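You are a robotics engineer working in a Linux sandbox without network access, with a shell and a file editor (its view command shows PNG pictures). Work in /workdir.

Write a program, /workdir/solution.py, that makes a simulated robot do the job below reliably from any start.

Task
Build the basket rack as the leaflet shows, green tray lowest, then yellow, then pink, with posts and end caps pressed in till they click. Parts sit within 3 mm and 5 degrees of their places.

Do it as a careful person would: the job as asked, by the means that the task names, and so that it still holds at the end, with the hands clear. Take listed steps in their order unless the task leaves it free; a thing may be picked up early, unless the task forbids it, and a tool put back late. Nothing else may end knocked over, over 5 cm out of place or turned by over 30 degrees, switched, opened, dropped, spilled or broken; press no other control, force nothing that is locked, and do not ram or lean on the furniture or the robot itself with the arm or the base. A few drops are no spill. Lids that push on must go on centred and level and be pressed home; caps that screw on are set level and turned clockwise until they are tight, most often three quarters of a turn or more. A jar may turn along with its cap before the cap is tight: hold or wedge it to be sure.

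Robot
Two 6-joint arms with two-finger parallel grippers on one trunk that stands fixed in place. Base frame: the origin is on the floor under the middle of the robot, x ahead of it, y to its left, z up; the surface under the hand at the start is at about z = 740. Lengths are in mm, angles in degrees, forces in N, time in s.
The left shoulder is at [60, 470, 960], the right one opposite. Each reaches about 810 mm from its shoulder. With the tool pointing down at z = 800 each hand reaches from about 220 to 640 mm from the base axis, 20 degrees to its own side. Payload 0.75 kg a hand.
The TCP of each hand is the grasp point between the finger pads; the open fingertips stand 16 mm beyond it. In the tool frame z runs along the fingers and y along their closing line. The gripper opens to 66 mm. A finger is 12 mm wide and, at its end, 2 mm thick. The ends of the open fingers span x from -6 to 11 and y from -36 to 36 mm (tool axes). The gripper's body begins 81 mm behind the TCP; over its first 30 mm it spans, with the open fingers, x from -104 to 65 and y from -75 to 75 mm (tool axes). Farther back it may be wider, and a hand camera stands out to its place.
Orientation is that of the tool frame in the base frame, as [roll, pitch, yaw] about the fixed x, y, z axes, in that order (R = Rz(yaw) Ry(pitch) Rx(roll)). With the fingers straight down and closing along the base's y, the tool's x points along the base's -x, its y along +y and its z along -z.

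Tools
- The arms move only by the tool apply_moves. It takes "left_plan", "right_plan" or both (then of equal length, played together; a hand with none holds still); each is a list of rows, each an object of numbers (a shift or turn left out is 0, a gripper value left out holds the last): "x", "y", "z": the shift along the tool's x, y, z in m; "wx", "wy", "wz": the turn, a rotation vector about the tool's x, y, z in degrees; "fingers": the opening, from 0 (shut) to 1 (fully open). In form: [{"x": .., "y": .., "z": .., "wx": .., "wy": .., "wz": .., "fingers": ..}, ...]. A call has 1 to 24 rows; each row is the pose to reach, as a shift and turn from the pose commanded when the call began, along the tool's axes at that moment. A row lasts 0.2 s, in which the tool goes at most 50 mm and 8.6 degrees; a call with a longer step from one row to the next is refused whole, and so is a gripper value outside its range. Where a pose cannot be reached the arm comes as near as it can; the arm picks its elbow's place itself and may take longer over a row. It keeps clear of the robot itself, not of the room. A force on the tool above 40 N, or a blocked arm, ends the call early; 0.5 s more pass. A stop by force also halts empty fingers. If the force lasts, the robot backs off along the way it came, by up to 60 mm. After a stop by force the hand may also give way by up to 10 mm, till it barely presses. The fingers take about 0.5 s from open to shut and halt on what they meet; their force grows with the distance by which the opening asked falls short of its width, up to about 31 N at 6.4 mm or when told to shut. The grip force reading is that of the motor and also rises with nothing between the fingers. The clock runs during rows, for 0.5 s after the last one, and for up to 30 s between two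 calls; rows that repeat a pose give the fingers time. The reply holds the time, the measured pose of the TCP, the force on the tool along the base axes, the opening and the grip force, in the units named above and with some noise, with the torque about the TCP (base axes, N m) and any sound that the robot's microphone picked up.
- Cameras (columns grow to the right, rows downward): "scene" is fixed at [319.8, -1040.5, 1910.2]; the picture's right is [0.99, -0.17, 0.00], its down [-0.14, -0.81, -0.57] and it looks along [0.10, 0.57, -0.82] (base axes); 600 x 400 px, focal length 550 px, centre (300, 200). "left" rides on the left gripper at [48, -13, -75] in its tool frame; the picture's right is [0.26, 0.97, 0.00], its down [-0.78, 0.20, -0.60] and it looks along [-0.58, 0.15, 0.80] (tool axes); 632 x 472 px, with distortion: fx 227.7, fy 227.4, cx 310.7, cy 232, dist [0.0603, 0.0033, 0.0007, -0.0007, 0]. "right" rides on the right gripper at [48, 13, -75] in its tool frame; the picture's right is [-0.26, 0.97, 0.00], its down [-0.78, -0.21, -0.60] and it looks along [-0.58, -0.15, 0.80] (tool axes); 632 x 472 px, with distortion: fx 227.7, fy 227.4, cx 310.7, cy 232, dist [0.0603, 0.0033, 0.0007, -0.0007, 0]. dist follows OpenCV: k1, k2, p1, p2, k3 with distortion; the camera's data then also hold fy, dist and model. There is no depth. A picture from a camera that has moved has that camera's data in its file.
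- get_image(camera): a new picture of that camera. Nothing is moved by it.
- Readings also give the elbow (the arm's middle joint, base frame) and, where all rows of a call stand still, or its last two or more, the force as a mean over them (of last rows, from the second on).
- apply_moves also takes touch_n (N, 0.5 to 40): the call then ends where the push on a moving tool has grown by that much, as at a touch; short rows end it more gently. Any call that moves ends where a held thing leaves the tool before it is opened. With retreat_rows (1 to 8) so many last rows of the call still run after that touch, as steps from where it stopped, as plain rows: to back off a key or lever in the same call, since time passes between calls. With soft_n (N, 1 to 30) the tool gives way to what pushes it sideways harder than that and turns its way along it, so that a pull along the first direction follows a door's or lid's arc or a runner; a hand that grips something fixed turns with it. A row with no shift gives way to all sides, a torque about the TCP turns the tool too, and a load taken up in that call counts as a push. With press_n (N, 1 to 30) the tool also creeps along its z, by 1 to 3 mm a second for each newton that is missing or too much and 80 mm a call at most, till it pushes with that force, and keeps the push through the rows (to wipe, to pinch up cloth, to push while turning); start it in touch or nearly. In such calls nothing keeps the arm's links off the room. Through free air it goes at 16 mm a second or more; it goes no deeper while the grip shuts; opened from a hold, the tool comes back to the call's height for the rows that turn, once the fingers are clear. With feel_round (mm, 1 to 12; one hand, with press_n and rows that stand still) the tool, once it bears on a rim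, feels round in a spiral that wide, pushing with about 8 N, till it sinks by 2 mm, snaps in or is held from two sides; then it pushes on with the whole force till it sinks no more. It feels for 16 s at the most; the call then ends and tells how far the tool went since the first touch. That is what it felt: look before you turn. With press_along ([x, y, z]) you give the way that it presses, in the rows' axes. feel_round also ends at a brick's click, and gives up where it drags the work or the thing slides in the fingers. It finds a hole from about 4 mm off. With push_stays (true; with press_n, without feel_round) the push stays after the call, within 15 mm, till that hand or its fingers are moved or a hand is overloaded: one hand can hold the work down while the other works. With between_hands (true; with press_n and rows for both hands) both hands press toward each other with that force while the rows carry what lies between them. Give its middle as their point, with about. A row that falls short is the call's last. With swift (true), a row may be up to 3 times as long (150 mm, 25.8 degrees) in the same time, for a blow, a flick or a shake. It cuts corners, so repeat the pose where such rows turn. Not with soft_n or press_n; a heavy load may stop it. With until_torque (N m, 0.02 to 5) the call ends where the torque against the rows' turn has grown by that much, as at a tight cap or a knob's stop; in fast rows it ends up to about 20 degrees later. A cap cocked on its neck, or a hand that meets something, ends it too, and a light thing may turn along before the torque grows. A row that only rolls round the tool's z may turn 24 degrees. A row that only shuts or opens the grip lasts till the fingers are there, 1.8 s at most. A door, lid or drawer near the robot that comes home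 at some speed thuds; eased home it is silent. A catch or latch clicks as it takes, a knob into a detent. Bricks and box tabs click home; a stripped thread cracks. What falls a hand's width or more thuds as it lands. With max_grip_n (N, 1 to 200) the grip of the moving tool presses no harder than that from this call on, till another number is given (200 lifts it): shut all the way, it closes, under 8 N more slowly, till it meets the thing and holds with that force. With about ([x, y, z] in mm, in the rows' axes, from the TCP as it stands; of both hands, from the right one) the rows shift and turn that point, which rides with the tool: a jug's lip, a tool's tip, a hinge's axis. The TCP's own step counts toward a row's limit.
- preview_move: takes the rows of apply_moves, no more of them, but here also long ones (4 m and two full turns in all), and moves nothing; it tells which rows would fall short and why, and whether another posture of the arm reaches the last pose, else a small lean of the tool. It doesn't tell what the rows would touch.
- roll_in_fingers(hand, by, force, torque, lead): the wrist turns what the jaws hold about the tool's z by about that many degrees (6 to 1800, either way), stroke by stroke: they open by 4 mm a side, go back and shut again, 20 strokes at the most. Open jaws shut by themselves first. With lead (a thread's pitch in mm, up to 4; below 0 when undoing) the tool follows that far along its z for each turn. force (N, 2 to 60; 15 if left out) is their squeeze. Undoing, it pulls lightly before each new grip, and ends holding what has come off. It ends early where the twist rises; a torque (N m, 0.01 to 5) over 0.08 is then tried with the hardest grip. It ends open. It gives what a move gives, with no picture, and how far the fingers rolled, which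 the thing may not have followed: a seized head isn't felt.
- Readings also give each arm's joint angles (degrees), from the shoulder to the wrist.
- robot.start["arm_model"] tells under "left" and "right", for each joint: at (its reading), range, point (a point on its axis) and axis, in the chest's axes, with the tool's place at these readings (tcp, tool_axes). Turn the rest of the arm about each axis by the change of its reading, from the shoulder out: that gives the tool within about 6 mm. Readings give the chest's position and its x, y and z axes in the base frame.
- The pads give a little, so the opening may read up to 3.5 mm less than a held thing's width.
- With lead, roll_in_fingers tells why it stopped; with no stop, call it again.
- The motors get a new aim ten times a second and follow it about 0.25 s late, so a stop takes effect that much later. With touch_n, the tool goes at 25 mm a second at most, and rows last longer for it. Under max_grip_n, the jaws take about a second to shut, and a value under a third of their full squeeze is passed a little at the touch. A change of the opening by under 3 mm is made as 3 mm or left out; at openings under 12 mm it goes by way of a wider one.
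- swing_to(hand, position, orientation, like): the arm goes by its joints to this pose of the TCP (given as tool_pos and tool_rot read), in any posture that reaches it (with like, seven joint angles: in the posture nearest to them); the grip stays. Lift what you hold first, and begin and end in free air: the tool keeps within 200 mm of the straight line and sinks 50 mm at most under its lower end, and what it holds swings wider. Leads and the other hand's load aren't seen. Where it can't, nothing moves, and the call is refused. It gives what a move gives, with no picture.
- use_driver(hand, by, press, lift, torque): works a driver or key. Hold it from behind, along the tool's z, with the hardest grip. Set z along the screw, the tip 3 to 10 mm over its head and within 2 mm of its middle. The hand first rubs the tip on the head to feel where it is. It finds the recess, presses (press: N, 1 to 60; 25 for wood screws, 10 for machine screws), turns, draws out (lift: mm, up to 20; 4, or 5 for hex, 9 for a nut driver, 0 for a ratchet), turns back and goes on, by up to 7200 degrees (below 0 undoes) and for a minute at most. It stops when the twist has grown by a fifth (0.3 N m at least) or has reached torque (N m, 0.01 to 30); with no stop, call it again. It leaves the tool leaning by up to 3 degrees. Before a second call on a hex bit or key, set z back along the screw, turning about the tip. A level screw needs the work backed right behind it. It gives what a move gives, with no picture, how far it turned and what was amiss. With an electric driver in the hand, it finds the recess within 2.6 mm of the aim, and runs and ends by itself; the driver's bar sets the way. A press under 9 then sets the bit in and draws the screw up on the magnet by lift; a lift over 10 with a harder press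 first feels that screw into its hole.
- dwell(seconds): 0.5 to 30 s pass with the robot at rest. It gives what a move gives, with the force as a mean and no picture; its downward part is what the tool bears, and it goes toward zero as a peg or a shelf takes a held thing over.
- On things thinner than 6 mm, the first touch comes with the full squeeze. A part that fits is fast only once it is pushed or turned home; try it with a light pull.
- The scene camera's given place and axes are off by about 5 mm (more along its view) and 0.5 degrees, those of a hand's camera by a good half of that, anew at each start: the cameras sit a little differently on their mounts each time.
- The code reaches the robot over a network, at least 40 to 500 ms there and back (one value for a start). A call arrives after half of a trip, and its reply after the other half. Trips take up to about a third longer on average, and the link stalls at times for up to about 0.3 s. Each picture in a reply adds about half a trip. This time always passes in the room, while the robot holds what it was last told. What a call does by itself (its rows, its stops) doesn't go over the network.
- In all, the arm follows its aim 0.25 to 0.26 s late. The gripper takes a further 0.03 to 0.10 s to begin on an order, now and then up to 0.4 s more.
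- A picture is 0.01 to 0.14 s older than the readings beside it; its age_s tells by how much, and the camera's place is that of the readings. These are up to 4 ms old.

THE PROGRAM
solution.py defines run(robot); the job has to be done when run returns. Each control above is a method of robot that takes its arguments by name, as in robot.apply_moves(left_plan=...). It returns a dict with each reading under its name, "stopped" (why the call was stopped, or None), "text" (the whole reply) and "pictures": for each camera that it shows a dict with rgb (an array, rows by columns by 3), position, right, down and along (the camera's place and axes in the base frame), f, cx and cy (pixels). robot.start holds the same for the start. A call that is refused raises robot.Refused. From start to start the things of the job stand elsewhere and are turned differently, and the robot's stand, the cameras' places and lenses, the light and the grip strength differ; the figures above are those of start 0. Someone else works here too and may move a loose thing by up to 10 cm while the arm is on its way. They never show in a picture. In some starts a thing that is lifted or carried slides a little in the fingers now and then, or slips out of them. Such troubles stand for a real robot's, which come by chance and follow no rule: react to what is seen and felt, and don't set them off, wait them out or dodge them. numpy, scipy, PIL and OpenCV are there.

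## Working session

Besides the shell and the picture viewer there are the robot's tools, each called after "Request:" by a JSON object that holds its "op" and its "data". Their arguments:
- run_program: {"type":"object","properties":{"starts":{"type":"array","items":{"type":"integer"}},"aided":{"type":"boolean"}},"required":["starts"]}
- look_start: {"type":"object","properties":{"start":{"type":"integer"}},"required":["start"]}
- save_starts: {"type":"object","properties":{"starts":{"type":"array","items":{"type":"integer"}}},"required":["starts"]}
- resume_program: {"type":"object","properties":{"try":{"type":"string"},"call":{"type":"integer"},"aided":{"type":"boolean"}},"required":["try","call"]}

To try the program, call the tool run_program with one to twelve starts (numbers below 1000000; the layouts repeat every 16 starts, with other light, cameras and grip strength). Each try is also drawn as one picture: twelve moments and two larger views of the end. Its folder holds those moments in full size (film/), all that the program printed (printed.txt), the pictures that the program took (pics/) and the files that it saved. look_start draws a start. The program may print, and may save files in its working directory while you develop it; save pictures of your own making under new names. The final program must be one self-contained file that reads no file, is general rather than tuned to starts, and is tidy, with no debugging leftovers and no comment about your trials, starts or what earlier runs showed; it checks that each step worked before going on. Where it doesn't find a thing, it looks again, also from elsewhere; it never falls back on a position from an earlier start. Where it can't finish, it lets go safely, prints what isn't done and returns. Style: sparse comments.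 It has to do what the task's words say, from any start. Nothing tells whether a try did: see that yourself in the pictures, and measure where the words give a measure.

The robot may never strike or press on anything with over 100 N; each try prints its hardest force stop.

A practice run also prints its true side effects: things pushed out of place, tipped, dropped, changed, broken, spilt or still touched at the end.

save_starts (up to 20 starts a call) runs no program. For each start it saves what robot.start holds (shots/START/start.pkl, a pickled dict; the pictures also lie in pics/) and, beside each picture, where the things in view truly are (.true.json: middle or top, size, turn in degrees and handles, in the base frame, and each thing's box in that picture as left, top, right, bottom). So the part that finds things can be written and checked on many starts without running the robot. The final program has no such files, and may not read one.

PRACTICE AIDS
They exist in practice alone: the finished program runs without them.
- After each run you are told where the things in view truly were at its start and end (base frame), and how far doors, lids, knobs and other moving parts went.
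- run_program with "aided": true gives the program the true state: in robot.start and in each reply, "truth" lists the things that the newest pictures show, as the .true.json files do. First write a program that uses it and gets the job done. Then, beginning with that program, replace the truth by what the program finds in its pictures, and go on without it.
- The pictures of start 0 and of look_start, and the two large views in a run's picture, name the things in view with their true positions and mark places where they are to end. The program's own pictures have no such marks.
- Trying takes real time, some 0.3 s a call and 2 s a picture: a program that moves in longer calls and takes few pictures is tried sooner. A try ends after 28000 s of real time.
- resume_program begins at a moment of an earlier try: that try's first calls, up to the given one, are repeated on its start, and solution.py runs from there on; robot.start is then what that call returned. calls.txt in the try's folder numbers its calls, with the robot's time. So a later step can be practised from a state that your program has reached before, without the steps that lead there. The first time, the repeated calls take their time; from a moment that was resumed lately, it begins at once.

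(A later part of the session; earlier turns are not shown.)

```bash
cd /workdir; cat dev/base.py dev/kin.py dev/vis.py dev/grid.py dev/rev.py dev/core.py
```

```text
"""Builds the basket rack: green tray, four posts, yellow tray, four posts, pink tray, four end caps.

Both hand cameras survey the table, and the trays' grids calibrate the arms. A planner then picks one move at a
time. Each move is measured by camera before and after, and a post or cap counts only once its click is heard.
Lengths are in mm, angles in degrees, forces in N. A pose is a point p with axes R; a plan pose is (x, y, turn).
"""
from contextlib import suppress
from itertools import product
import cv2
import numpy as np
from scipy.spatial import cKDTree
from scipy.spatial.transform import Rotation
class Fault(Exception):
    """A step did not go as planned."""
'# Geometry'
UP=np.array([0,0,1.]); DOWN=np.diag([-1.,1,-1]); TABLE=740.
def rpy(a): return Rotation.from_euler('xyz', a, degrees=True).as_matrix()
def to_rpy(R): return Rotation.from_matrix(R).as_euler('xyz', degrees=True)
def rv(v): return Rotation.from_rotvec(np.asarray(v,float), degrees=True).as_matrix()
def to_rv(R): return Rotation.from_matrix(R).as_rotvec(degrees=True)
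def Rz(a):
    c,s=np.cos(np.radians(a)),np.sin(np.radians(a)); return np.array([[c,-s,0],[s,c,0],[0,0,1]])
def Ry(a):
    c,s=np.cos(np.radians(a)),np.sin(np.radians(a)); return np.array([[c,0,s],[0,1,0],[-s,0,c]])
def toolR(az,lean=0,roll=0):
    """Axes of a tool that points down, leant outward along the bearing az."""
    return Rz(az)@Ry(-lean)@DOWN@Rz(roll)
def unit(v): return np.asarray(v,float)/np.linalg.norm(v)
def ramp(x,a,b): return np.clip((x-a)/(b-a),0,1)
def basis(a):
    e=unit(np.cross(a,UP if abs(a[2])<.9 else [1.,0,0])); return e,np.cross(a,e)
def frame(a): return np.column_stack([*basis(a),a])
def bearing(d): return np.degrees(np.arctan2(d[1],d[0]))
def flat(t,z=TABLE): return np.array([t[0],t[1],z]),Rz(t[2])
def plan_of(p,R): return np.array([p[0],p[1],bearing(R[:,0])])
def local(t,X,Y):
    c,s=np.cos(np.radians(t[2])),np.sin(np.radians(t[2])); return (X-t[0])*c+(Y-t[1])*s,(Y-t[1])*c-(X-t[0])*s
'# The arms'
SH={'left':np.array([60.,470,960]),'right':np.array([60.,-470,960])}
SG={'left':np.array([-1.,1,1,-1,1,-1]),'right':np.ones(6)}
L1=np.hypot(300,60); A1=np.degrees(np.arctan2(60,300)); L2=300.; L3=200.; REACH=596
LO=np.array([-175,-104,2,-175,-105,-175.]); HI=np.array([175,70,178,175,126,175.])
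def joints(reply,h): return np.array(reply[h+'_joint angles'],float)[[0,1,3,4,5,6]]*SG[h]
def fk(h,q):
    A=Rz(q[0]); elbow=SH[h]+A@Ry(q[1]+A1)[:,2]*L1; B=A@Ry(q[1]+q[2])
    R=B@Rz(q[3])@Ry(q[4])@Rz(q[5]); return elbow+B[:,2]*L2+R[:,2]*L3,R
def ik(h,p,R):
    """Joint angles, elbow up and wrist bent down, for a pose within reach."""
    wrist=p-R[:,2]*L3-SH[h]; d=np.linalg.norm(wrist); waist=bearing(wrist); pitch=np.degrees(np.arctan2(np.hypot(*wrist[:2]),wrist[2]))
    shoulder=pitch-np.degrees(np.arccos((L1**2+d*d-L2**2)/(2*L1*d)))-A1
    elbow=pitch+np.degrees(np.arccos((L2**2+d*d-L1**2)/(2*L2*d)))-shoulder
    M=(Rz(waist)@Ry(shoulder+elbow)).T@R
    bend=np.degrees(np.arccos(np.clip(M[2,2],-1,1)))
    return np.array([waist,shoulder,elbow,bearing(M[:,2]),bend,bearing(M[2]*[-1,1,0])])
def jac(h,q):
    A=Rz(q[0]); elbow=SH[h]+A@Ry(q[1]+A1)[:,2]*L1; B=A@Ry(q[1]+q[2]); wrist=elbow+B[:,2]*L2; C=B@Rz(q[3]); R=C@Ry(q[4])@Rz(q[5])
    axes=np.array([UP,A[:,1],A[:,1],B[:,2],C[:,1],R[:,2]]); levers=wrist+R[:,2]*L3-[SH[h],SH[h],elbow,wrist,wrist,wrist]
    return np.vstack([np.cross(axes,levers).T/1000,axes.T])
'# Pictures'
FINGER=np.array([[x,y,z] for z,x0,x1,t in ((18.5,-3,9,3),(0,-8,12,11),(-20,-16,19,19),(-40,-23,24,24),(-55,-29,28,27),(-68,-29,28,27)) for x in (x0,x1) for y in (-1,t)],float)
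KINDS=('green','yellow','pink','white','pale','tan','wood')
class View:
    """A hand camera's picture. p and R are the camera's calibrated pose; open marks the pixels that nothing hides."""
    def __init__(s,pic,arm):
        s.rgb=np.asarray(pic['rgb']); s.size=np.array(s.rgb.shape[1::-1])
        s.K=np.array([[pic['f'],0,pic['cx']-.5],[0,pic.get('fy',pic['f']),pic['cy']-.5],[0,0,1.]])
        s.dist=np.array(pic.get('dist',np.zeros(5)),float)
        U,_,V=np.linalg.svd(np.column_stack([pic['right'],pic['down'],pic['along']]))
        s.p0,s.R0,s.q,s.hand,s.width=np.array(pic['position'],float),U@V,arm.q,arm.h,arm.width; arm.place(s)
        s.kinds=None if arm.wood is None else kinds(s,arm.wood); s.open=s.past_fingers()
    def past_fingers(s):
        mask=np.ones(s.rgb.shape[:2],np.uint8); p,R=s.tool
        for sign in (1,-1):
            u=s.proj(((FINGER+[0,s.width/2,0])*[1,sign,1])@R.T+p).clip(-3000,3000)
            cv2.fillConvexPoly(mask,cv2.convexHull(u.astype(np.int32)),0)
        return mask
    def hide(s,shape,o,a):
        """Leaves a round part out of what the picture is used for."""
        P=outline(shape,o,a,s.p)[0]; P=P[(P-s.p)@s.R[:,2]>10]
        if len(P)>2:
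            hull=cv2.convexHull(s.proj(P).clip(-3000,3000).round().astype(np.int32))
            cv2.fillConvexPoly(s.open,hull,0); cv2.polylines(s.open,[hull],True,0,4)
    def shows(s,kind): return (s.kinds[...,KINDS.index(kind)]>128)&(s.open>0)
    def rays(s,px):
        n=cv2.undistortPointsIter(np.asarray(px,float).reshape(-1,1,2),s.K,s.dist,None,None,(3,30,1e-9)).reshape(-1,2)
        return np.column_stack([n,np.ones(len(n))])
    def pix(s,c):
        """Pixels of points given in the camera's axes."""
        z=np.maximum(c[...,2],1e-3); x=np.clip(c[...,0]/z,-3,3); y=np.clip(c[...,1]/z,-3,3); r=x*x+y*y
        k1,k2,p1,p2,k3=s.dist; g=1+r*(k1+r*(k2+r*k3))
        return np.stack([s.K[0,0]*(x*g+2*p1*x*y+p2*(r+2*x*x))+s.K[0,2], s.K[1,1]*(y*g+p1*(r+2*y*y)+2*p2*x*y)+s.K[1,2]],-1)
    def proj(s,P): return s.pix((P-s.p)@s.R)
def tones(rgb):
    L=np.log(rgb.astype(np.float32)+4); return np.stack([L[...,0]-L[...,1],L[...,1]-L[...,2],L[...,1]],-1)
def wood_tone(views):
    """The table's colour in one camera, which serves as its white balance."""
    T=np.vstack([tones(v.rgb[::4,::4])[v.open[::4,::4]>0] for v in views]); t=np.array([.24,.36,4.8])
    for r in (.16,.1,.06): t=np.median(T[(np.hypot(*(T[:,:2]-t[:2]).T)<r)&(T[:,2]>4.2)],0)
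    return t.astype(np.float32)
def kinds(v,wood):
    """How well each pixel matches each of KINDS, from 0 to 255."""
    red,green,light=np.moveaxis(tones(cv2.GaussianBlur(v.rgb,(0,0),.7))-wood,-1,0); lit=ramp(light,-1.1,-.8); gold=green-.7*red; mild=ramp(red,-.42,-.34)*lit
    pale=ramp(red,-.07,-.13)*ramp(green,.04,-.03)*mild
    match=dict(green=ramp(red,-.35,-.48)*lit,yellow=ramp(red,-.02,-.08)*ramp(gold,.16,.22)*mild,pink=ramp(red,-.08,0)*ramp(green,-.15,-.25)*lit,
       white=pale*ramp(green,-.04,-.12)*ramp(light,-.05,.25),pale=pale,tan=ramp(gold,.02,.08)*ramp(gold,.28,.2)*ramp(red,-.22,-.17)*ramp(light,-.1,.15),wood=ramp(red,-.13,-.07)*ramp(abs(green),.18,.12)*lit)
    return (np.stack([match[kind] for kind in KINDS],-1)*255).astype(np.uint8)
'# A tray\'s pose, from the grid of holes in its floor'
PITCH=np.array([13.9,13.23]); GRID_Z=9.0; SOLID,CUT,HOLE=range(3)
CHAN={'green':np.array([-.4,1,0]),'yellow':np.array([.8,.2,-.2]),'pink':np.array([.7,-1,1.3])}
HULL=np.array([[[-141,-89,17],[141,89,27]],[[-128,-79,6],[128,79,27]],[[88,-89,-1],[141,89,45]],[[-141,-89,-1],[-88,89,45]]],float)
FLANGE=np.array([[u,s*84,26] for s in (-1,1) for u in range(-80,81,8)]+[[s*135,w,44] for s in (-1,1) for w in range(-64,65,8)],float)
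def cell_kind(ij):
    a,b=np.abs(ij+[0,.5]).T
    return np.where((a<=8)&(b<5)&~((a==0)&(b<1))&(a+b<12),np.where(a+b>11,CUT,HOLE),SOLID)
def cell_xyz(ij): return np.column_stack([(ij+[0,.5])*PITCH,np.full(len(ij),GRID_Z)])
def grid_holes(v,colour,p,R):
    """Holes in the floor of a tray at about this pose: their places and rays, and a half-millimetre map of plain floor."""
    U,V=np.meshgrid(np.arange(-170,170,.5),np.arange(-120,120,.5))
    c=(np.stack([U,V,0*U+GRID_Z],-1)@R.T+p-v.p)@v.R; px=v.pix(c).astype(np.float32)
    floor=cv2.remap(v.rgb.astype(np.float32)@CHAN[colour].astype(np.float32),px[...,0],px[...,1],cv2.INTER_CUBIC,borderValue=0); floor[c[...,2]<10]=0
    floor=cv2.GaussianBlur(floor,(0,0),1); window=np.ones((23,23),np.uint8)
    closed=cv2.morphologyEx(floor,cv2.MORPH_CLOSE,window); depth=(closed-floor)/np.maximum(closed,25); deepest=cv2.dilate(depth,window)
    holes=(depth>.5*deepest)&(deepest>.2)&(closed>25)
    count,labels,stats,_=cv2.connectedComponentsWithStats(holes.astype(np.uint8),connectivity=4)
    weight=np.clip(depth/np.maximum(deepest,.01)-.35,0,.4); labels=cv2.dilate(labels.astype(np.float32),np.ones((3,3),np.uint8)).astype(int)
    total,u,w=(np.bincount(labels.ravel(),(weight*M).ravel(),count) for M in (1,U,V))
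    wide,high,area=stats[:,2:].T; ok=(area>56)&(area<360)&(wide<25)&(high<25)&(area>.5*wide*high); ok[0]=False
    uv=(np.column_stack([u,w])/(total[:,None]+1e-9))[ok]
    rays=(np.column_stack([uv,np.full(len(uv),GRID_Z)])@R.T+p-v.p)@v.R
    return uv,rays/rays[:,2:],(depth<.1)&(floor>.55*(np.median(closed[holes]) if holes.any() else 255))
def lattice(uv):
    """The largest square lattice among the points, as a dict from cell to point number."""
    if len(uv)<12: return {}
    tree=cKDTree(uv); pairs=tree.query_pairs(18,output_type='ndarray'); d=uv[pairs[:,1]]-uv[pairs[:,0]]; d=d[np.hypot(*d.T)>10]
    if len(d)<12: return {}
    turn=np.angle(np.exp(4j*np.arctan2(d[:,1],d[:,0])).sum(),deg=True)/4; best={}; seen=set()
    for seed in range(len(uv)):
        if seed in seen: continue
        cells={(0,0):seed}; used={seed}; todo=[((0,0),Rz(-turn)[:2,:2]*np.median(np.hypot(*d.T)))]
        while todo:
            cell,steps=todo.pop(0)
            for axis,sign in product((0,1),(1,-1)):
                beside=(cell[0]+sign*(axis==0),cell[1]+sign*(axis==1))
                if beside in cells: continue
                miss,k=tree.query(uv[cells[cell]]+sign*steps[axis])
                if miss<2.6 and k not in used:
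                    onward=steps.copy(); onward[axis]=.6*steps[axis]+.4*sign*(uv[k]-uv[cells[cell]]); cells[beside]=k; used.add(k); todo.append((beside,onward))
        seen|=used; best=max(best,cells,key=len)
    return best
def fit_pose(v,X,rays,p,R,level=None):
    """The pose that puts a tray's points X on the camera's rays; with level, the tray lies flat at about that height."""
    Rc,pc=v.R.T@R,v.R.T@(p-v.p)
    for _ in range(8):
        Y=X@Rc.T; c=Y+pc; z=c[:,2:]; e=(rays[:,:2]-c[:,:2]/z)
        Jp=np.zeros((len(X),2,3)); Jp[:,0,0]=Jp[:,1,1]=1/z[:,0]; Jp[:,:,2]=-c[:,:2]/z**2
        J=np.concatenate([Jp,np.cross(Y[:,None,:],Jp)],2)
        r=np.hypot(*e.T)*z[:,0]; w=z[:,0]/np.sqrt(1+(r/max(.3,2*np.median(r)))**4)
        A,b=(J*w[:,None,None]).reshape(-1,6),(e*w[:,None]).ravel()
        if level is not None:
            A=np.vstack([A,np.r_[v.R[2],0,0,0],np.c_[np.zeros((2,3)),200*v.R[:2]]])
            b=np.r_[b,level-v.p[2]-v.R[2]@pc,200*np.cross(v.R@Rc[:,2],UP)[:2]]
        x=np.linalg.lstsq(A,b,rcond=None)[0]
        pc=pc+x[:3]; Rc=Rotation.from_rotvec(x[3:]).as_matrix()@Rc
    return v.R@pc+v.p,v.R@Rc
def outline_misses(v,colour,p,R,shifts):
    """For each shift of a tray, how much of its colour lies outside it and how much bare table shows on its rim."""
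    own=cv2.morphologyEx(v.shows(colour).astype(np.uint8),cv2.MORPH_OPEN,np.ones((3,3)))>0; bare=v.shows('wood')&~own
    px=np.argwhere(own[2::4,2::4])[:,::-1]*4+2
    if len(px)==0: return np.zeros(len(shifts))
    d=v.rays(px)@v.R.T@R; d[np.abs(d)<1e-9]=1e-9; eye=R.T@(v.p-p); out=[]
    far=(26-eye[2])/d[:,2]; area=np.clip(far,0,400)**2*16/v.K[0,0]**2; close=(np.abs(eye+d*far[:,None])[:,:2]<[215,160]).all(1)
    for shift in shifts:
        t=(HULL[:,:,None]-eye-shift)/d; hit=(t.max(1).min(2)>np.maximum(t.min(1).max(2),0)).any(0)
        c=(FLANGE-eye-shift)@R.T@v.R; u=np.round(v.pix(c)).astype(int); u=u[(c[:,2]>15)&((u>=0)&(u<v.size)).all(1)]
        out.append(area[~hit&close].sum()/60+.5*bare[u[:,1],u[:,0]].sum())
    return np.array(out)
def find_grid(v,colour,p,R,sure=40,pivot=(0,0,0),level=None):
    """A tray near a pose whose point pivot is known to about sure mm. The margin tells how clearly no shift by whole cells fits better."""
    expected=p+R@pivot; uv,rays,_=grid_holes(v,colour,p,R); cells=lattice(uv)
    if len(cells)<12: return None
    ij,picked=np.array(list(cells)),list(cells.values()); ij+=np.round(np.mean(uv[picked]/PITCH-[0,.5]-ij,0)).astype(int)
    p,R=fit_pose(v,cell_xyz(ij),rays[picked],p,R); uv,rays,plain=grid_holes(v,colour,p,R)
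    ij=np.round(uv/PITCH-[0,.5]).astype(int); ok=np.hypot(*(uv-cell_xyz(ij)[:,:2]).T)<1.5; ij,rays=ij[ok],rays[ok]
    if len(ij)<12: return None
    around=np.array(list(product(range(-11,12),range(-8,8)))); c=np.round((cell_xyz(around)[:,:2]+[170,120])*2).astype(int)
    u=np.round(v.proj(cell_xyz(around)@R.T+p)).astype(int).clip(0,v.size-1); solid=around[plain[c[:,1],c[:,0]]&v.shows(colour)[u[:,1],u[:,0]]]
    slips=np.array(list(product(range(-5,6),repeat=2))); shifts=np.column_stack([slips*PITCH,np.zeros(len(slips))])
    cost=np.array([3*(cell_kind(ij+e)==SOLID).sum()+.5*(cell_kind(solid+e)==HOLE).sum() for e in slips])
    moved=np.linalg.norm(p+(pivot-shifts)@R.T-expected,axis=1); cost+=np.minimum((moved/sure)**2,14+(moved/40)**2)
    few=np.argsort(cost)[:12]; cost=cost[few]+outline_misses(v,colour,p,R,shifts[few])
    best=few[cost.argmin()]; ij=ij+slips[best]; ok=cell_kind(ij)==HOLE
    if ok.sum()<12: return None
    p,R=fit_pose(v,cell_xyz(ij[ok]),rays[ok],p-R@shifts[best],R,level)
    return dict(p=p,R=R,n=ok.sum(),margin=np.sort(cost)[1]-cost.min(),cost=cost.min())
def trusted(g): return g and g['n']>45 and g['margin']>5 and g['cost']<40
'# Posts and caps, from their outlines'
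'# A shape is one or two convex profiles of (height, radius). o is the middle of its spigot\'s end and a its axis.'
SPIGOT=7.25; STUB=[(0,0),(0,7),(1.7,8.2),(SPIGOT,8.2),(SPIGOT,0)]
POST=[[(SPIGOT,0),(SPIGOT,10.45),(85.1,10.45),(85.1,0)],STUB]
CAP=[[(SPIGOT,0),(SPIGOT,11),(15,11),(18,9.5),(20.2,6),(21,0)],STUB]
RING=[[(0,0),(0,8.85),(.02,8.85),(.02,0)]]
TINT=np.array([[.58,.58,.58],[1.4,-1.4,0],[.8,.8,-1.6]],np.float32)
def contour(profile,o,a,eye,step=1.5):
    """Points on the silhouette of a convex body of revolution, with their outward normals."""
    height=(eye-o)@a; e1=eye-o-height*a; rho=max(np.linalg.norm(e1),1e-6); e1=e1/rho; e2=np.cross(a,e1)
    P=np.array(profile,float); D=np.diff(P,axis=0); rows=[]
    phi=np.arccos(np.clip((D[:,0]*P[:-1,1]-D[:,1]*(P[:-1,0]-height))/(np.maximum(D[:,0],1e-9)*rho),-1,1))
    for k in range(len(D)):
        if 0<phi[k]<np.pi:
            n=int(np.ceil(np.hypot(*D[k])/step)); rows+=[(*(P[k]+(i+.5)/n*D[k]),phi[k],*D[k],0) for i in range(n)]
        if k+1<len(D):
            arc=phi[k+1]-phi[k]; n=int(np.ceil(abs(arc)*P[k+1,1]/step*1.5))
            rows+=[(*P[k+1],phi[k]+arc*(i+.5)/n,0,0,1) for i in range(n)]
    z,r,turn,dz,dr,rim=np.vstack([rows,np.array(rows)*[1,1,-1,1,1,1]]).T[...,None]; out=np.cos(turn)*e1+np.sin(turn)*e2
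    X=o+z*a+r*out; m=np.cross(X-eye,dz*a+dr*out+rim*np.cross(a,out)); m/=np.linalg.norm(m,axis=1)[:,None]
    return X,m*np.sign(((X-X.mean(0))*m).sum(1))[:,None]
def outline(shape,o,a,eye):
    C=[contour(profile,o,a,eye) for profile in shape]
    if len(C)==1: return C[0]
    keep=[((C[i][0]-eye)@C[1-i][1].T).max(1)>.25 for i in (0,1)]
    return [np.vstack([c[i][k] for c,k in zip(C,keep)]) for i in (0,1)]
def edges(v,pc,Rc,X,m,reach):
    """For each outline point: its pixel, the pixels to the nearest edge along its normal, that edge's weight, and pixels per mm."""
    if not hasattr(v,'tint'): v.tint=cv2.GaussianBlur(v.rgb.astype(np.float32),(0,0),.5)@TINT.T
    u=v.pix((X-pc)@Rc); n=v.pix((X+.1*m-pc)@Rc)-u; scale=np.linalg.norm(n,axis=1)*10+1e-9; n/=scale[:,None]/10
    t=np.arange(-reach-1,reach+1.01,.5); strip=0
    for beside in (-1,0,1):
        at=((u+beside*n[:,::-1]*[1,-1])[:,None]+t[:,None]*n[:,None]).astype(np.float32)
        strip=strip+cv2.remap(v.tint,at[...,0],at[...,1],cv2.INTER_CUBIC,borderMode=cv2.BORDER_REPLICATE)/3
    g=np.linalg.norm(strip[:,2:]-strip[:,:-2],axis=2); t=t[1:-1]; mid=g[:,1:-1]
    score=np.where((mid>=g[:,:-2])&(mid>g[:,2:]),np.minimum(mid,40)**.7,0)*np.exp(-.5*(t[1:-1]/(.8*reach))**2)
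    j=score.argmax(1)+1; before,top,after=(g[np.arange(len(j)),j+e] for e in (-1,0,1))
    d=t[j]+.25*np.clip((before-after)/np.minimum(before-2*top+after,-1e-6),-1,1)
    return u,d,ramp(top,3,15)*(score.max(1)>0)*((X-pc)@Rc[:,2]>15),scale
def fit_round(shape,o,a,cams,sig,tilt,pivot=0,reach=(8,5,3,2,2),floor=-np.inf,bias=.1):
    """Fits a shape's outline above floor to the edges in the pictures; sig and tilt tell how well its pose is known. good is the share of the outline that matches, ends the same for its two ends."""
    c0=o+pivot*a; a0=a; B=np.array(basis(a0)); x=np.zeros(6); prior=np.diag(1/np.r_[sig,np.radians([tilt,tilt]),bias]**2)
    for span in reach:
        c=c0+x[:3]; rows=[]
        for v,pc,Rc in cams:
            X,m=outline(shape,c-pivot*a,a,pc); u,d,w,scale=edges(v,pc,Rc,X,m,span); u=np.round(u).astype(int).clip(0,v.size-1)
            seen=(v.open[u[:,1],u[:,0]]>0)&(X[:,2]>floor)&((u>3)&(u<v.size-4)).all(1)
            rows.append(np.c_[np.c_[m,np.cross(X-c,m)@B.T]*scale[:,None],np.ones(len(d)),d-x[5],w,abs(m@a)][seen])
        rows=np.vstack(rows); J=rows[:,:6]; miss,weight,endwise=rows[:,6:].T; dx=np.zeros(6)
        for width in np.geomspace(span/2,max(.35,span/8),5):
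            w=weight/(1+((miss-J@dx)/width)**2)**2; dx=np.linalg.solve(J.T@(J*w[:,None])+prior,J.T@(w*miss)-prior@x)
        x+=dx; a=Rotation.from_rotvec(x[3:5]@B).apply(a0)
    hit=weight*(np.abs(miss-J@dx)<.8); ends=hit[endwise>.35]
    return dict(o=c0+x[:3]-pivot*a,a=a,good=hit.sum()/(len(hit)+1),ends=ends.sum()/(len(ends)+1),n=len(hit))

MOUNT={'right':(np.array([48.,13,-74]),rv([-25.68,-33.37,100.8])),'left':(np.array([48.2,-12.8,-74.6]),rv([-31.16,-23.98,72.47]))}
'# Spread of the calibrated errors: joint zeros (6), camera place and turn (6), base place and tilt (5), link lengths (2), bending (2).'
PRIOR=np.array([1.5,.7,.7,3,3,2, 2.5,2.5,2.5, .3,.3,.3, 6,6,3, .3,.3, 1.5,1, .1,.1])
STIFF=np.array([210,210,220,60,70,40.]); PLAY=np.array([.07,.07,.15,.2,.2,.25])
def grav(q):
    """The torques of the arm's own weight on its joints, in N m."""
    angles=np.radians([q[1]+A1,q[1]+q[2],q[3],q[4]]); s,c=np.sin(angles),np.cos(angles)
    elbow=3.76*s[1]+.63*(s[1]*c[3]+c[1]*c[2]*s[3])
    return np.array([0,6.47*s[0]+elbow,elbow,-.63*s[1]*s[2]*s[3],.63*(s[1]*c[2]*c[3]+c[1]*s[3]),0])
def fkx(h,q,x):
    """Where the tool truly is at the joint readings q, given the calibrated errors x."""
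    g=grav(q); q=q+x[:6]; q[1:3]+=x[19:21]*(g[1:3]-[8,3.5])
    A=rv([x[15],x[16],0])@Rz(q[0]); e=SH[h]+x[12:15]+A@Ry(q[1]+A1)[:,2]*(L1+x[17]); B=A@Ry(q[1]+q[2]); w=e+B[:,2]*(L2+x[18])
    R=B@Rz(q[3])@Ry(q[4])@Rz(q[5]); return w+R[:,2]*L3,R
def within(q,m=3): return bool((q>LO+m).all() and (q<HI-m).all())
def strain(q):
    """Cost of a posture that is near the end of the reach, a straight wrist or a joint's end."""
    span=np.sqrt(L1**2+L2**2+2*L1*L2*np.cos(np.radians(q[2]-A1))); up=lambda x,a,b:min(1,max(0,(x-a)/(b-a)))
    return 3*up(span,555,596)**2+3*up(q[4],38,11)**2+up(abs(q[3]),80,170)+up(abs(q[5]),120,170)+up(q[2],120,155)
def joint_step(h,q,dp,dR,damping=1e-5):
    A=jac(h,q)*np.array([1,1,1,.2,.2,.2])[:,None]
    return np.linalg.solve(A.T@A+damping*np.eye(6),A.T@np.r_[np.degrees(dp/1000),.2*to_rv(dR)])
def sag(q):
    """How far the soft joints rest from their command under the arm's weight, and how far friction holds them back."""
    g=grav(q); return g*[0,.16,.135,.8,.6,0],np.array([.2,.098*abs(g[1])+.02,.42,.22,.04,.33])
class Arm:
    """One arm, commanded by its joints. qc is the last command, x the calibrated errors."""
    def __init__(s,bot,h):
        s.b=bot; s.h=h; s.x=np.zeros(len(PRIOR)); s.wood=None; s.bias=np.zeros(6); s.gain=.3; s.mishaps=[]; s.qc=s.q-sag(s.q)[0]
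    @property
    def q(s):
        """The joints' readings, refined by the finer reading of the tool's pose."""
        r=s.b.last; q=joints(r,s.h); p,R=fk(s.h,q)
        return q+joint_step(s.h,q,r[s.h+'_tool_pos']-p,rpy(r[s.h+'_tool_rot'])@R.T,1e-3)
    @property
    def force(s): return np.array(s.b.last[s.h+'_force'])
    @property
    def width(s): return s.b.last[s.h+'_gripper_width']
    def regret(s,p,R):
        """Cost of a pose like those at which something has gone wrong."""
        return sum(1.5*(np.trace(R.T@Rf)>2.75)+.4 for pf,Rf in s.mishaps if np.linalg.norm(p-pf)<35)
    def pose(s): return fkx(s.h,s.q,s.x)
    def eye(s,x=None):
        x=s.x if x is None else x; CP,CR=MOUNT[s.h]; return CP+x[6:9],rv(x[9:12])@CR
    def place(s,v,x=None):
        """Sets the true poses of the tool and the camera for a picture."""
        x=s.x if x is None else x; CP,CR=MOUNT[s.h]; p0,R0=fk(s.h,v.q); p1,R1=fkx(s.h,v.q,x); read=v.R0@CR.T
        p,R=v.p0-read@CP+p1-p0,R1@R0.T@read; pc,Rc=s.eye(x); v.tool=p,R; v.p,v.R=p+R@pc,R@Rc
    def look(s): return View(s.b.call('get_image',camera=s.h)['pictures'][s.h],s)
    def solve(s,p,R):
        """Joint readings for a true pose, to about 2 mm, or None where the arm works badly."""
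        p=p-s.x[12:15]; w=p-R[:,2]*L3-SH[s.h]
        if not 200**2<w@w<REACH**2: return None
        q=ik(s.h,p,R)-s.x[:6]
        if within(q,6) and q[2]<155 and min(q[4],q[4]+s.x[4])>11 and q[4]<(100 if abs(q[5])>110 else 118): return q
    def trace(s,poses,step=15):
        """Joint readings along straight lines through the poses."""
        Q=[s.solve(*poses[0])]
        for (p0,R0),(p1,R1) in zip(poses,poses[1:]):
            w=to_rv(R0.T@R1); n=int(max(np.linalg.norm(p1-p0)/step,np.linalg.norm(w)*3/step))+1
            for i in range(1,n+1):
                q=s.solve(p0+(p1-p0)*i/n,R0@rv(w*i/n))
                if q is None or Q[-1] is None or np.abs(q-Q[-1]).max()>25: return None
                Q.append(q)
        return Q
    def exact(s,p,R,q,n=4):
        for _ in range(n):
            p1,R1=fkx(s.h,q,s.x); q=q+joint_step(s.h,q,p-p1,R@R1.T)
        return q
    def send(s,qs,fingers=None):
        h=s.h; fine=[]; q0=s.qc
        for q in qs:
            step=np.abs([jac(h,q0+(q-q0)*t)@(q-q0) for t in (0,.25,.5,.75,1)]).reshape(5,2,3)
            n=int(max(np.abs(q-q0).max()/10,*np.linalg.norm(step,axis=2).max(0)/[2.3,7.5]))+1
            fine+=[q0+(q-q0)*(i+1)/n for i in range(n)]; q0=q
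        if not all(within(q,0) for q in fine): raise Fault('a joint would pass its end')
        for k in range(0,len(fine),24):
            p0,R0=fk(h,s.qc); rows=[]
            for q in fine[k:k+24]:
                p,R=fk(h,q); row=dict(zip(('x','y','z','wx','wy','wz'),map(float,np.r_[R0.T@(p-p0)/1000,to_rv(R0.T@R)])))
                if fingers is not None: row['fingers']=float(fingers)
                rows.append(row)
            r=s.b.call('apply_moves',**{h+'_plan':rows}); s.qc=q
            if r['stopped'] or 'out of reach' in r['text']:
                s.resync(); raise Fault(r['stopped'] or 'out of reach')
    def resync(s):
        """After a stop, gives the arm a known command where it stands."""
        s.qc=s.q; qc=s.q-sag(s.q)[0]; p,R=fk(s.h,qc); like=np.insert(qc*SG[s.h],2,0)
        with suppress(Fault):
            r=s.b.call('swing_to',hand=s.h,position=p.tolist(),orientation=to_rpy(R).tolist(),like=like.tolist())
            s.qc=s.q if r['stopped'] else qc
    def follow(s,Q,fingers=None,free=True):
        """Takes the joints along Q, making up for their sag and friction; in free air it learns from what is left."""
        anchor=s.q; aims=[]
        for q in Q:
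            anchor=np.clip(anchor,q-PLAY,q+PLAY); droop,friction=sag(q); aims.append(q-droop-s.bias+friction*(q-anchor)/PLAY)
        s.send(aims+aims[-1:],fingers)
        if free: s.bias=np.clip(s.bias+s.gain*np.clip(s.q-Q[-1],-.7,.7),-1,1); s.gain=max(.2,s.gain/(1+s.gain))
    def path(s,poses,step=15,fingers=None,free=True):
        q=s.q; Q=[]
        for (p0,R0),(p1,R1) in zip([s.pose()]+poses,poses):
            w=to_rv(R0.T@R1); n=int(max(np.linalg.norm(p1-p0)/step,np.linalg.norm(w)/min(5,step/4)))+1
            for i in range(1,n+1):
                goal=p0+(p1-p0)*i/n; before,q=q,s.exact(goal,R0@rv(w*i/n),q); Q.append(q)
                if np.linalg.norm(fkx(s.h,q,s.x)[0]-goal)>1 or np.abs(q-before).max()>40: raise Fault('the way is out of reach')
        s.follow(Q,fingers,free)
    def line(s,p,R=None,step=15,fingers=None,free=True): s.path([(p,s.pose()[1] if R is None else R)],step,fingers,free)
    def nominal(s,q): p,R=fk(s.h,q+s.x[:6]); return p+s.x[12:15],R
    def servo(s,p,R,tol=1.2,n=4,step=15,fingers=None):
        for _ in range(n):
            s.line(p,R,step,fingers); e=s.pose()[0]-p
            if (np.abs(e)<tol).all(): break
        return e
    def lean(s,forces,q0):
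        """Pushes with these forces in turn, on top of the command q0."""
        give=np.degrees(jac(s.h,s.q)[:3]/STIFF); s.send([q0+np.dot(f,give) for f in forces])
    def grip(s,mm): s.follow([s.q]*2,min(1,mm/66),False)
class Bot:
    """The link to the robot. It keeps the latest readings and counts the clicks that hold."""
    def __init__(s,robot):
        s.r=robot; s.last=robot.start; s.snaps=0
        s.arm={h:Arm(s,h) for h in ('left','right')}
    def call(s,name,**arguments):
        try: r=getattr(s.r,name)(**arguments)
        except s.r.Refused as why: raise Fault(f'refused: {why}') from why
        if 'left_tool_pos' in r:
            s.last=r; s.snaps+=sum(line.count('snap')-line.count('pop') for line in r['text'].splitlines() if line.startswith('heard'))
        return r
    def calibrate(s,obs,trays):
        """Fits both arms' errors and the trays' plan poses to sightings: view, tray number, camera pose in that tray's frame."""
        n=len(PRIOR); arms=list(s.arm.values()); x=np.r_[arms[0].x,arms[1].x,np.ravel(trays)]
        def misfit(x):
            for v in {id(o[0]):o[0] for o in obs}.values():
                i=arms.index(s.arm[v.hand]); arms[i].place(v,x[i*n:i*n+n])
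            E=[]
            for v,k,pc,Rc in obs:
                t=x[2*n+3*k:][:3]; T=Rz(t[2]); E.append(np.r_[v.p-T@pc-[t[0],t[1],TABLE],4*to_rv(v.R@(T@Rc).T)])
            return np.array(E)
        P=np.diag(np.r_[.3/PRIOR,.3/PRIOR,np.full(3*len(trays),1e-3)]); x0=np.r_[np.zeros(2*n),np.ravel(trays)]
        for scale in (40,10,3,1.2):
            E=misfit(x); J=np.stack([(misfit(x+.01*e)-E)/.01 for e in np.eye(len(x))],-1); dx=0*x
            for _ in range(6):
                w=1/(1+(np.linalg.norm(E+J@dx,axis=1)/scale)**2)
                A=np.vstack([(J*w[:,None,None]).reshape(-1,len(x)),P]); dx=-np.linalg.lstsq(A,np.r_[(E*w[:,None]).ravel(),P@(x-x0)],rcond=None)[0]
            x=x+dx
        arms[0].x,arms[1].x=x[:n],x[n:2*n]
        note('misfit',len(obs),np.sort(np.linalg.norm(misfit(x),axis=1))[-4:]); return x[2*n:].reshape(-1,3)
```

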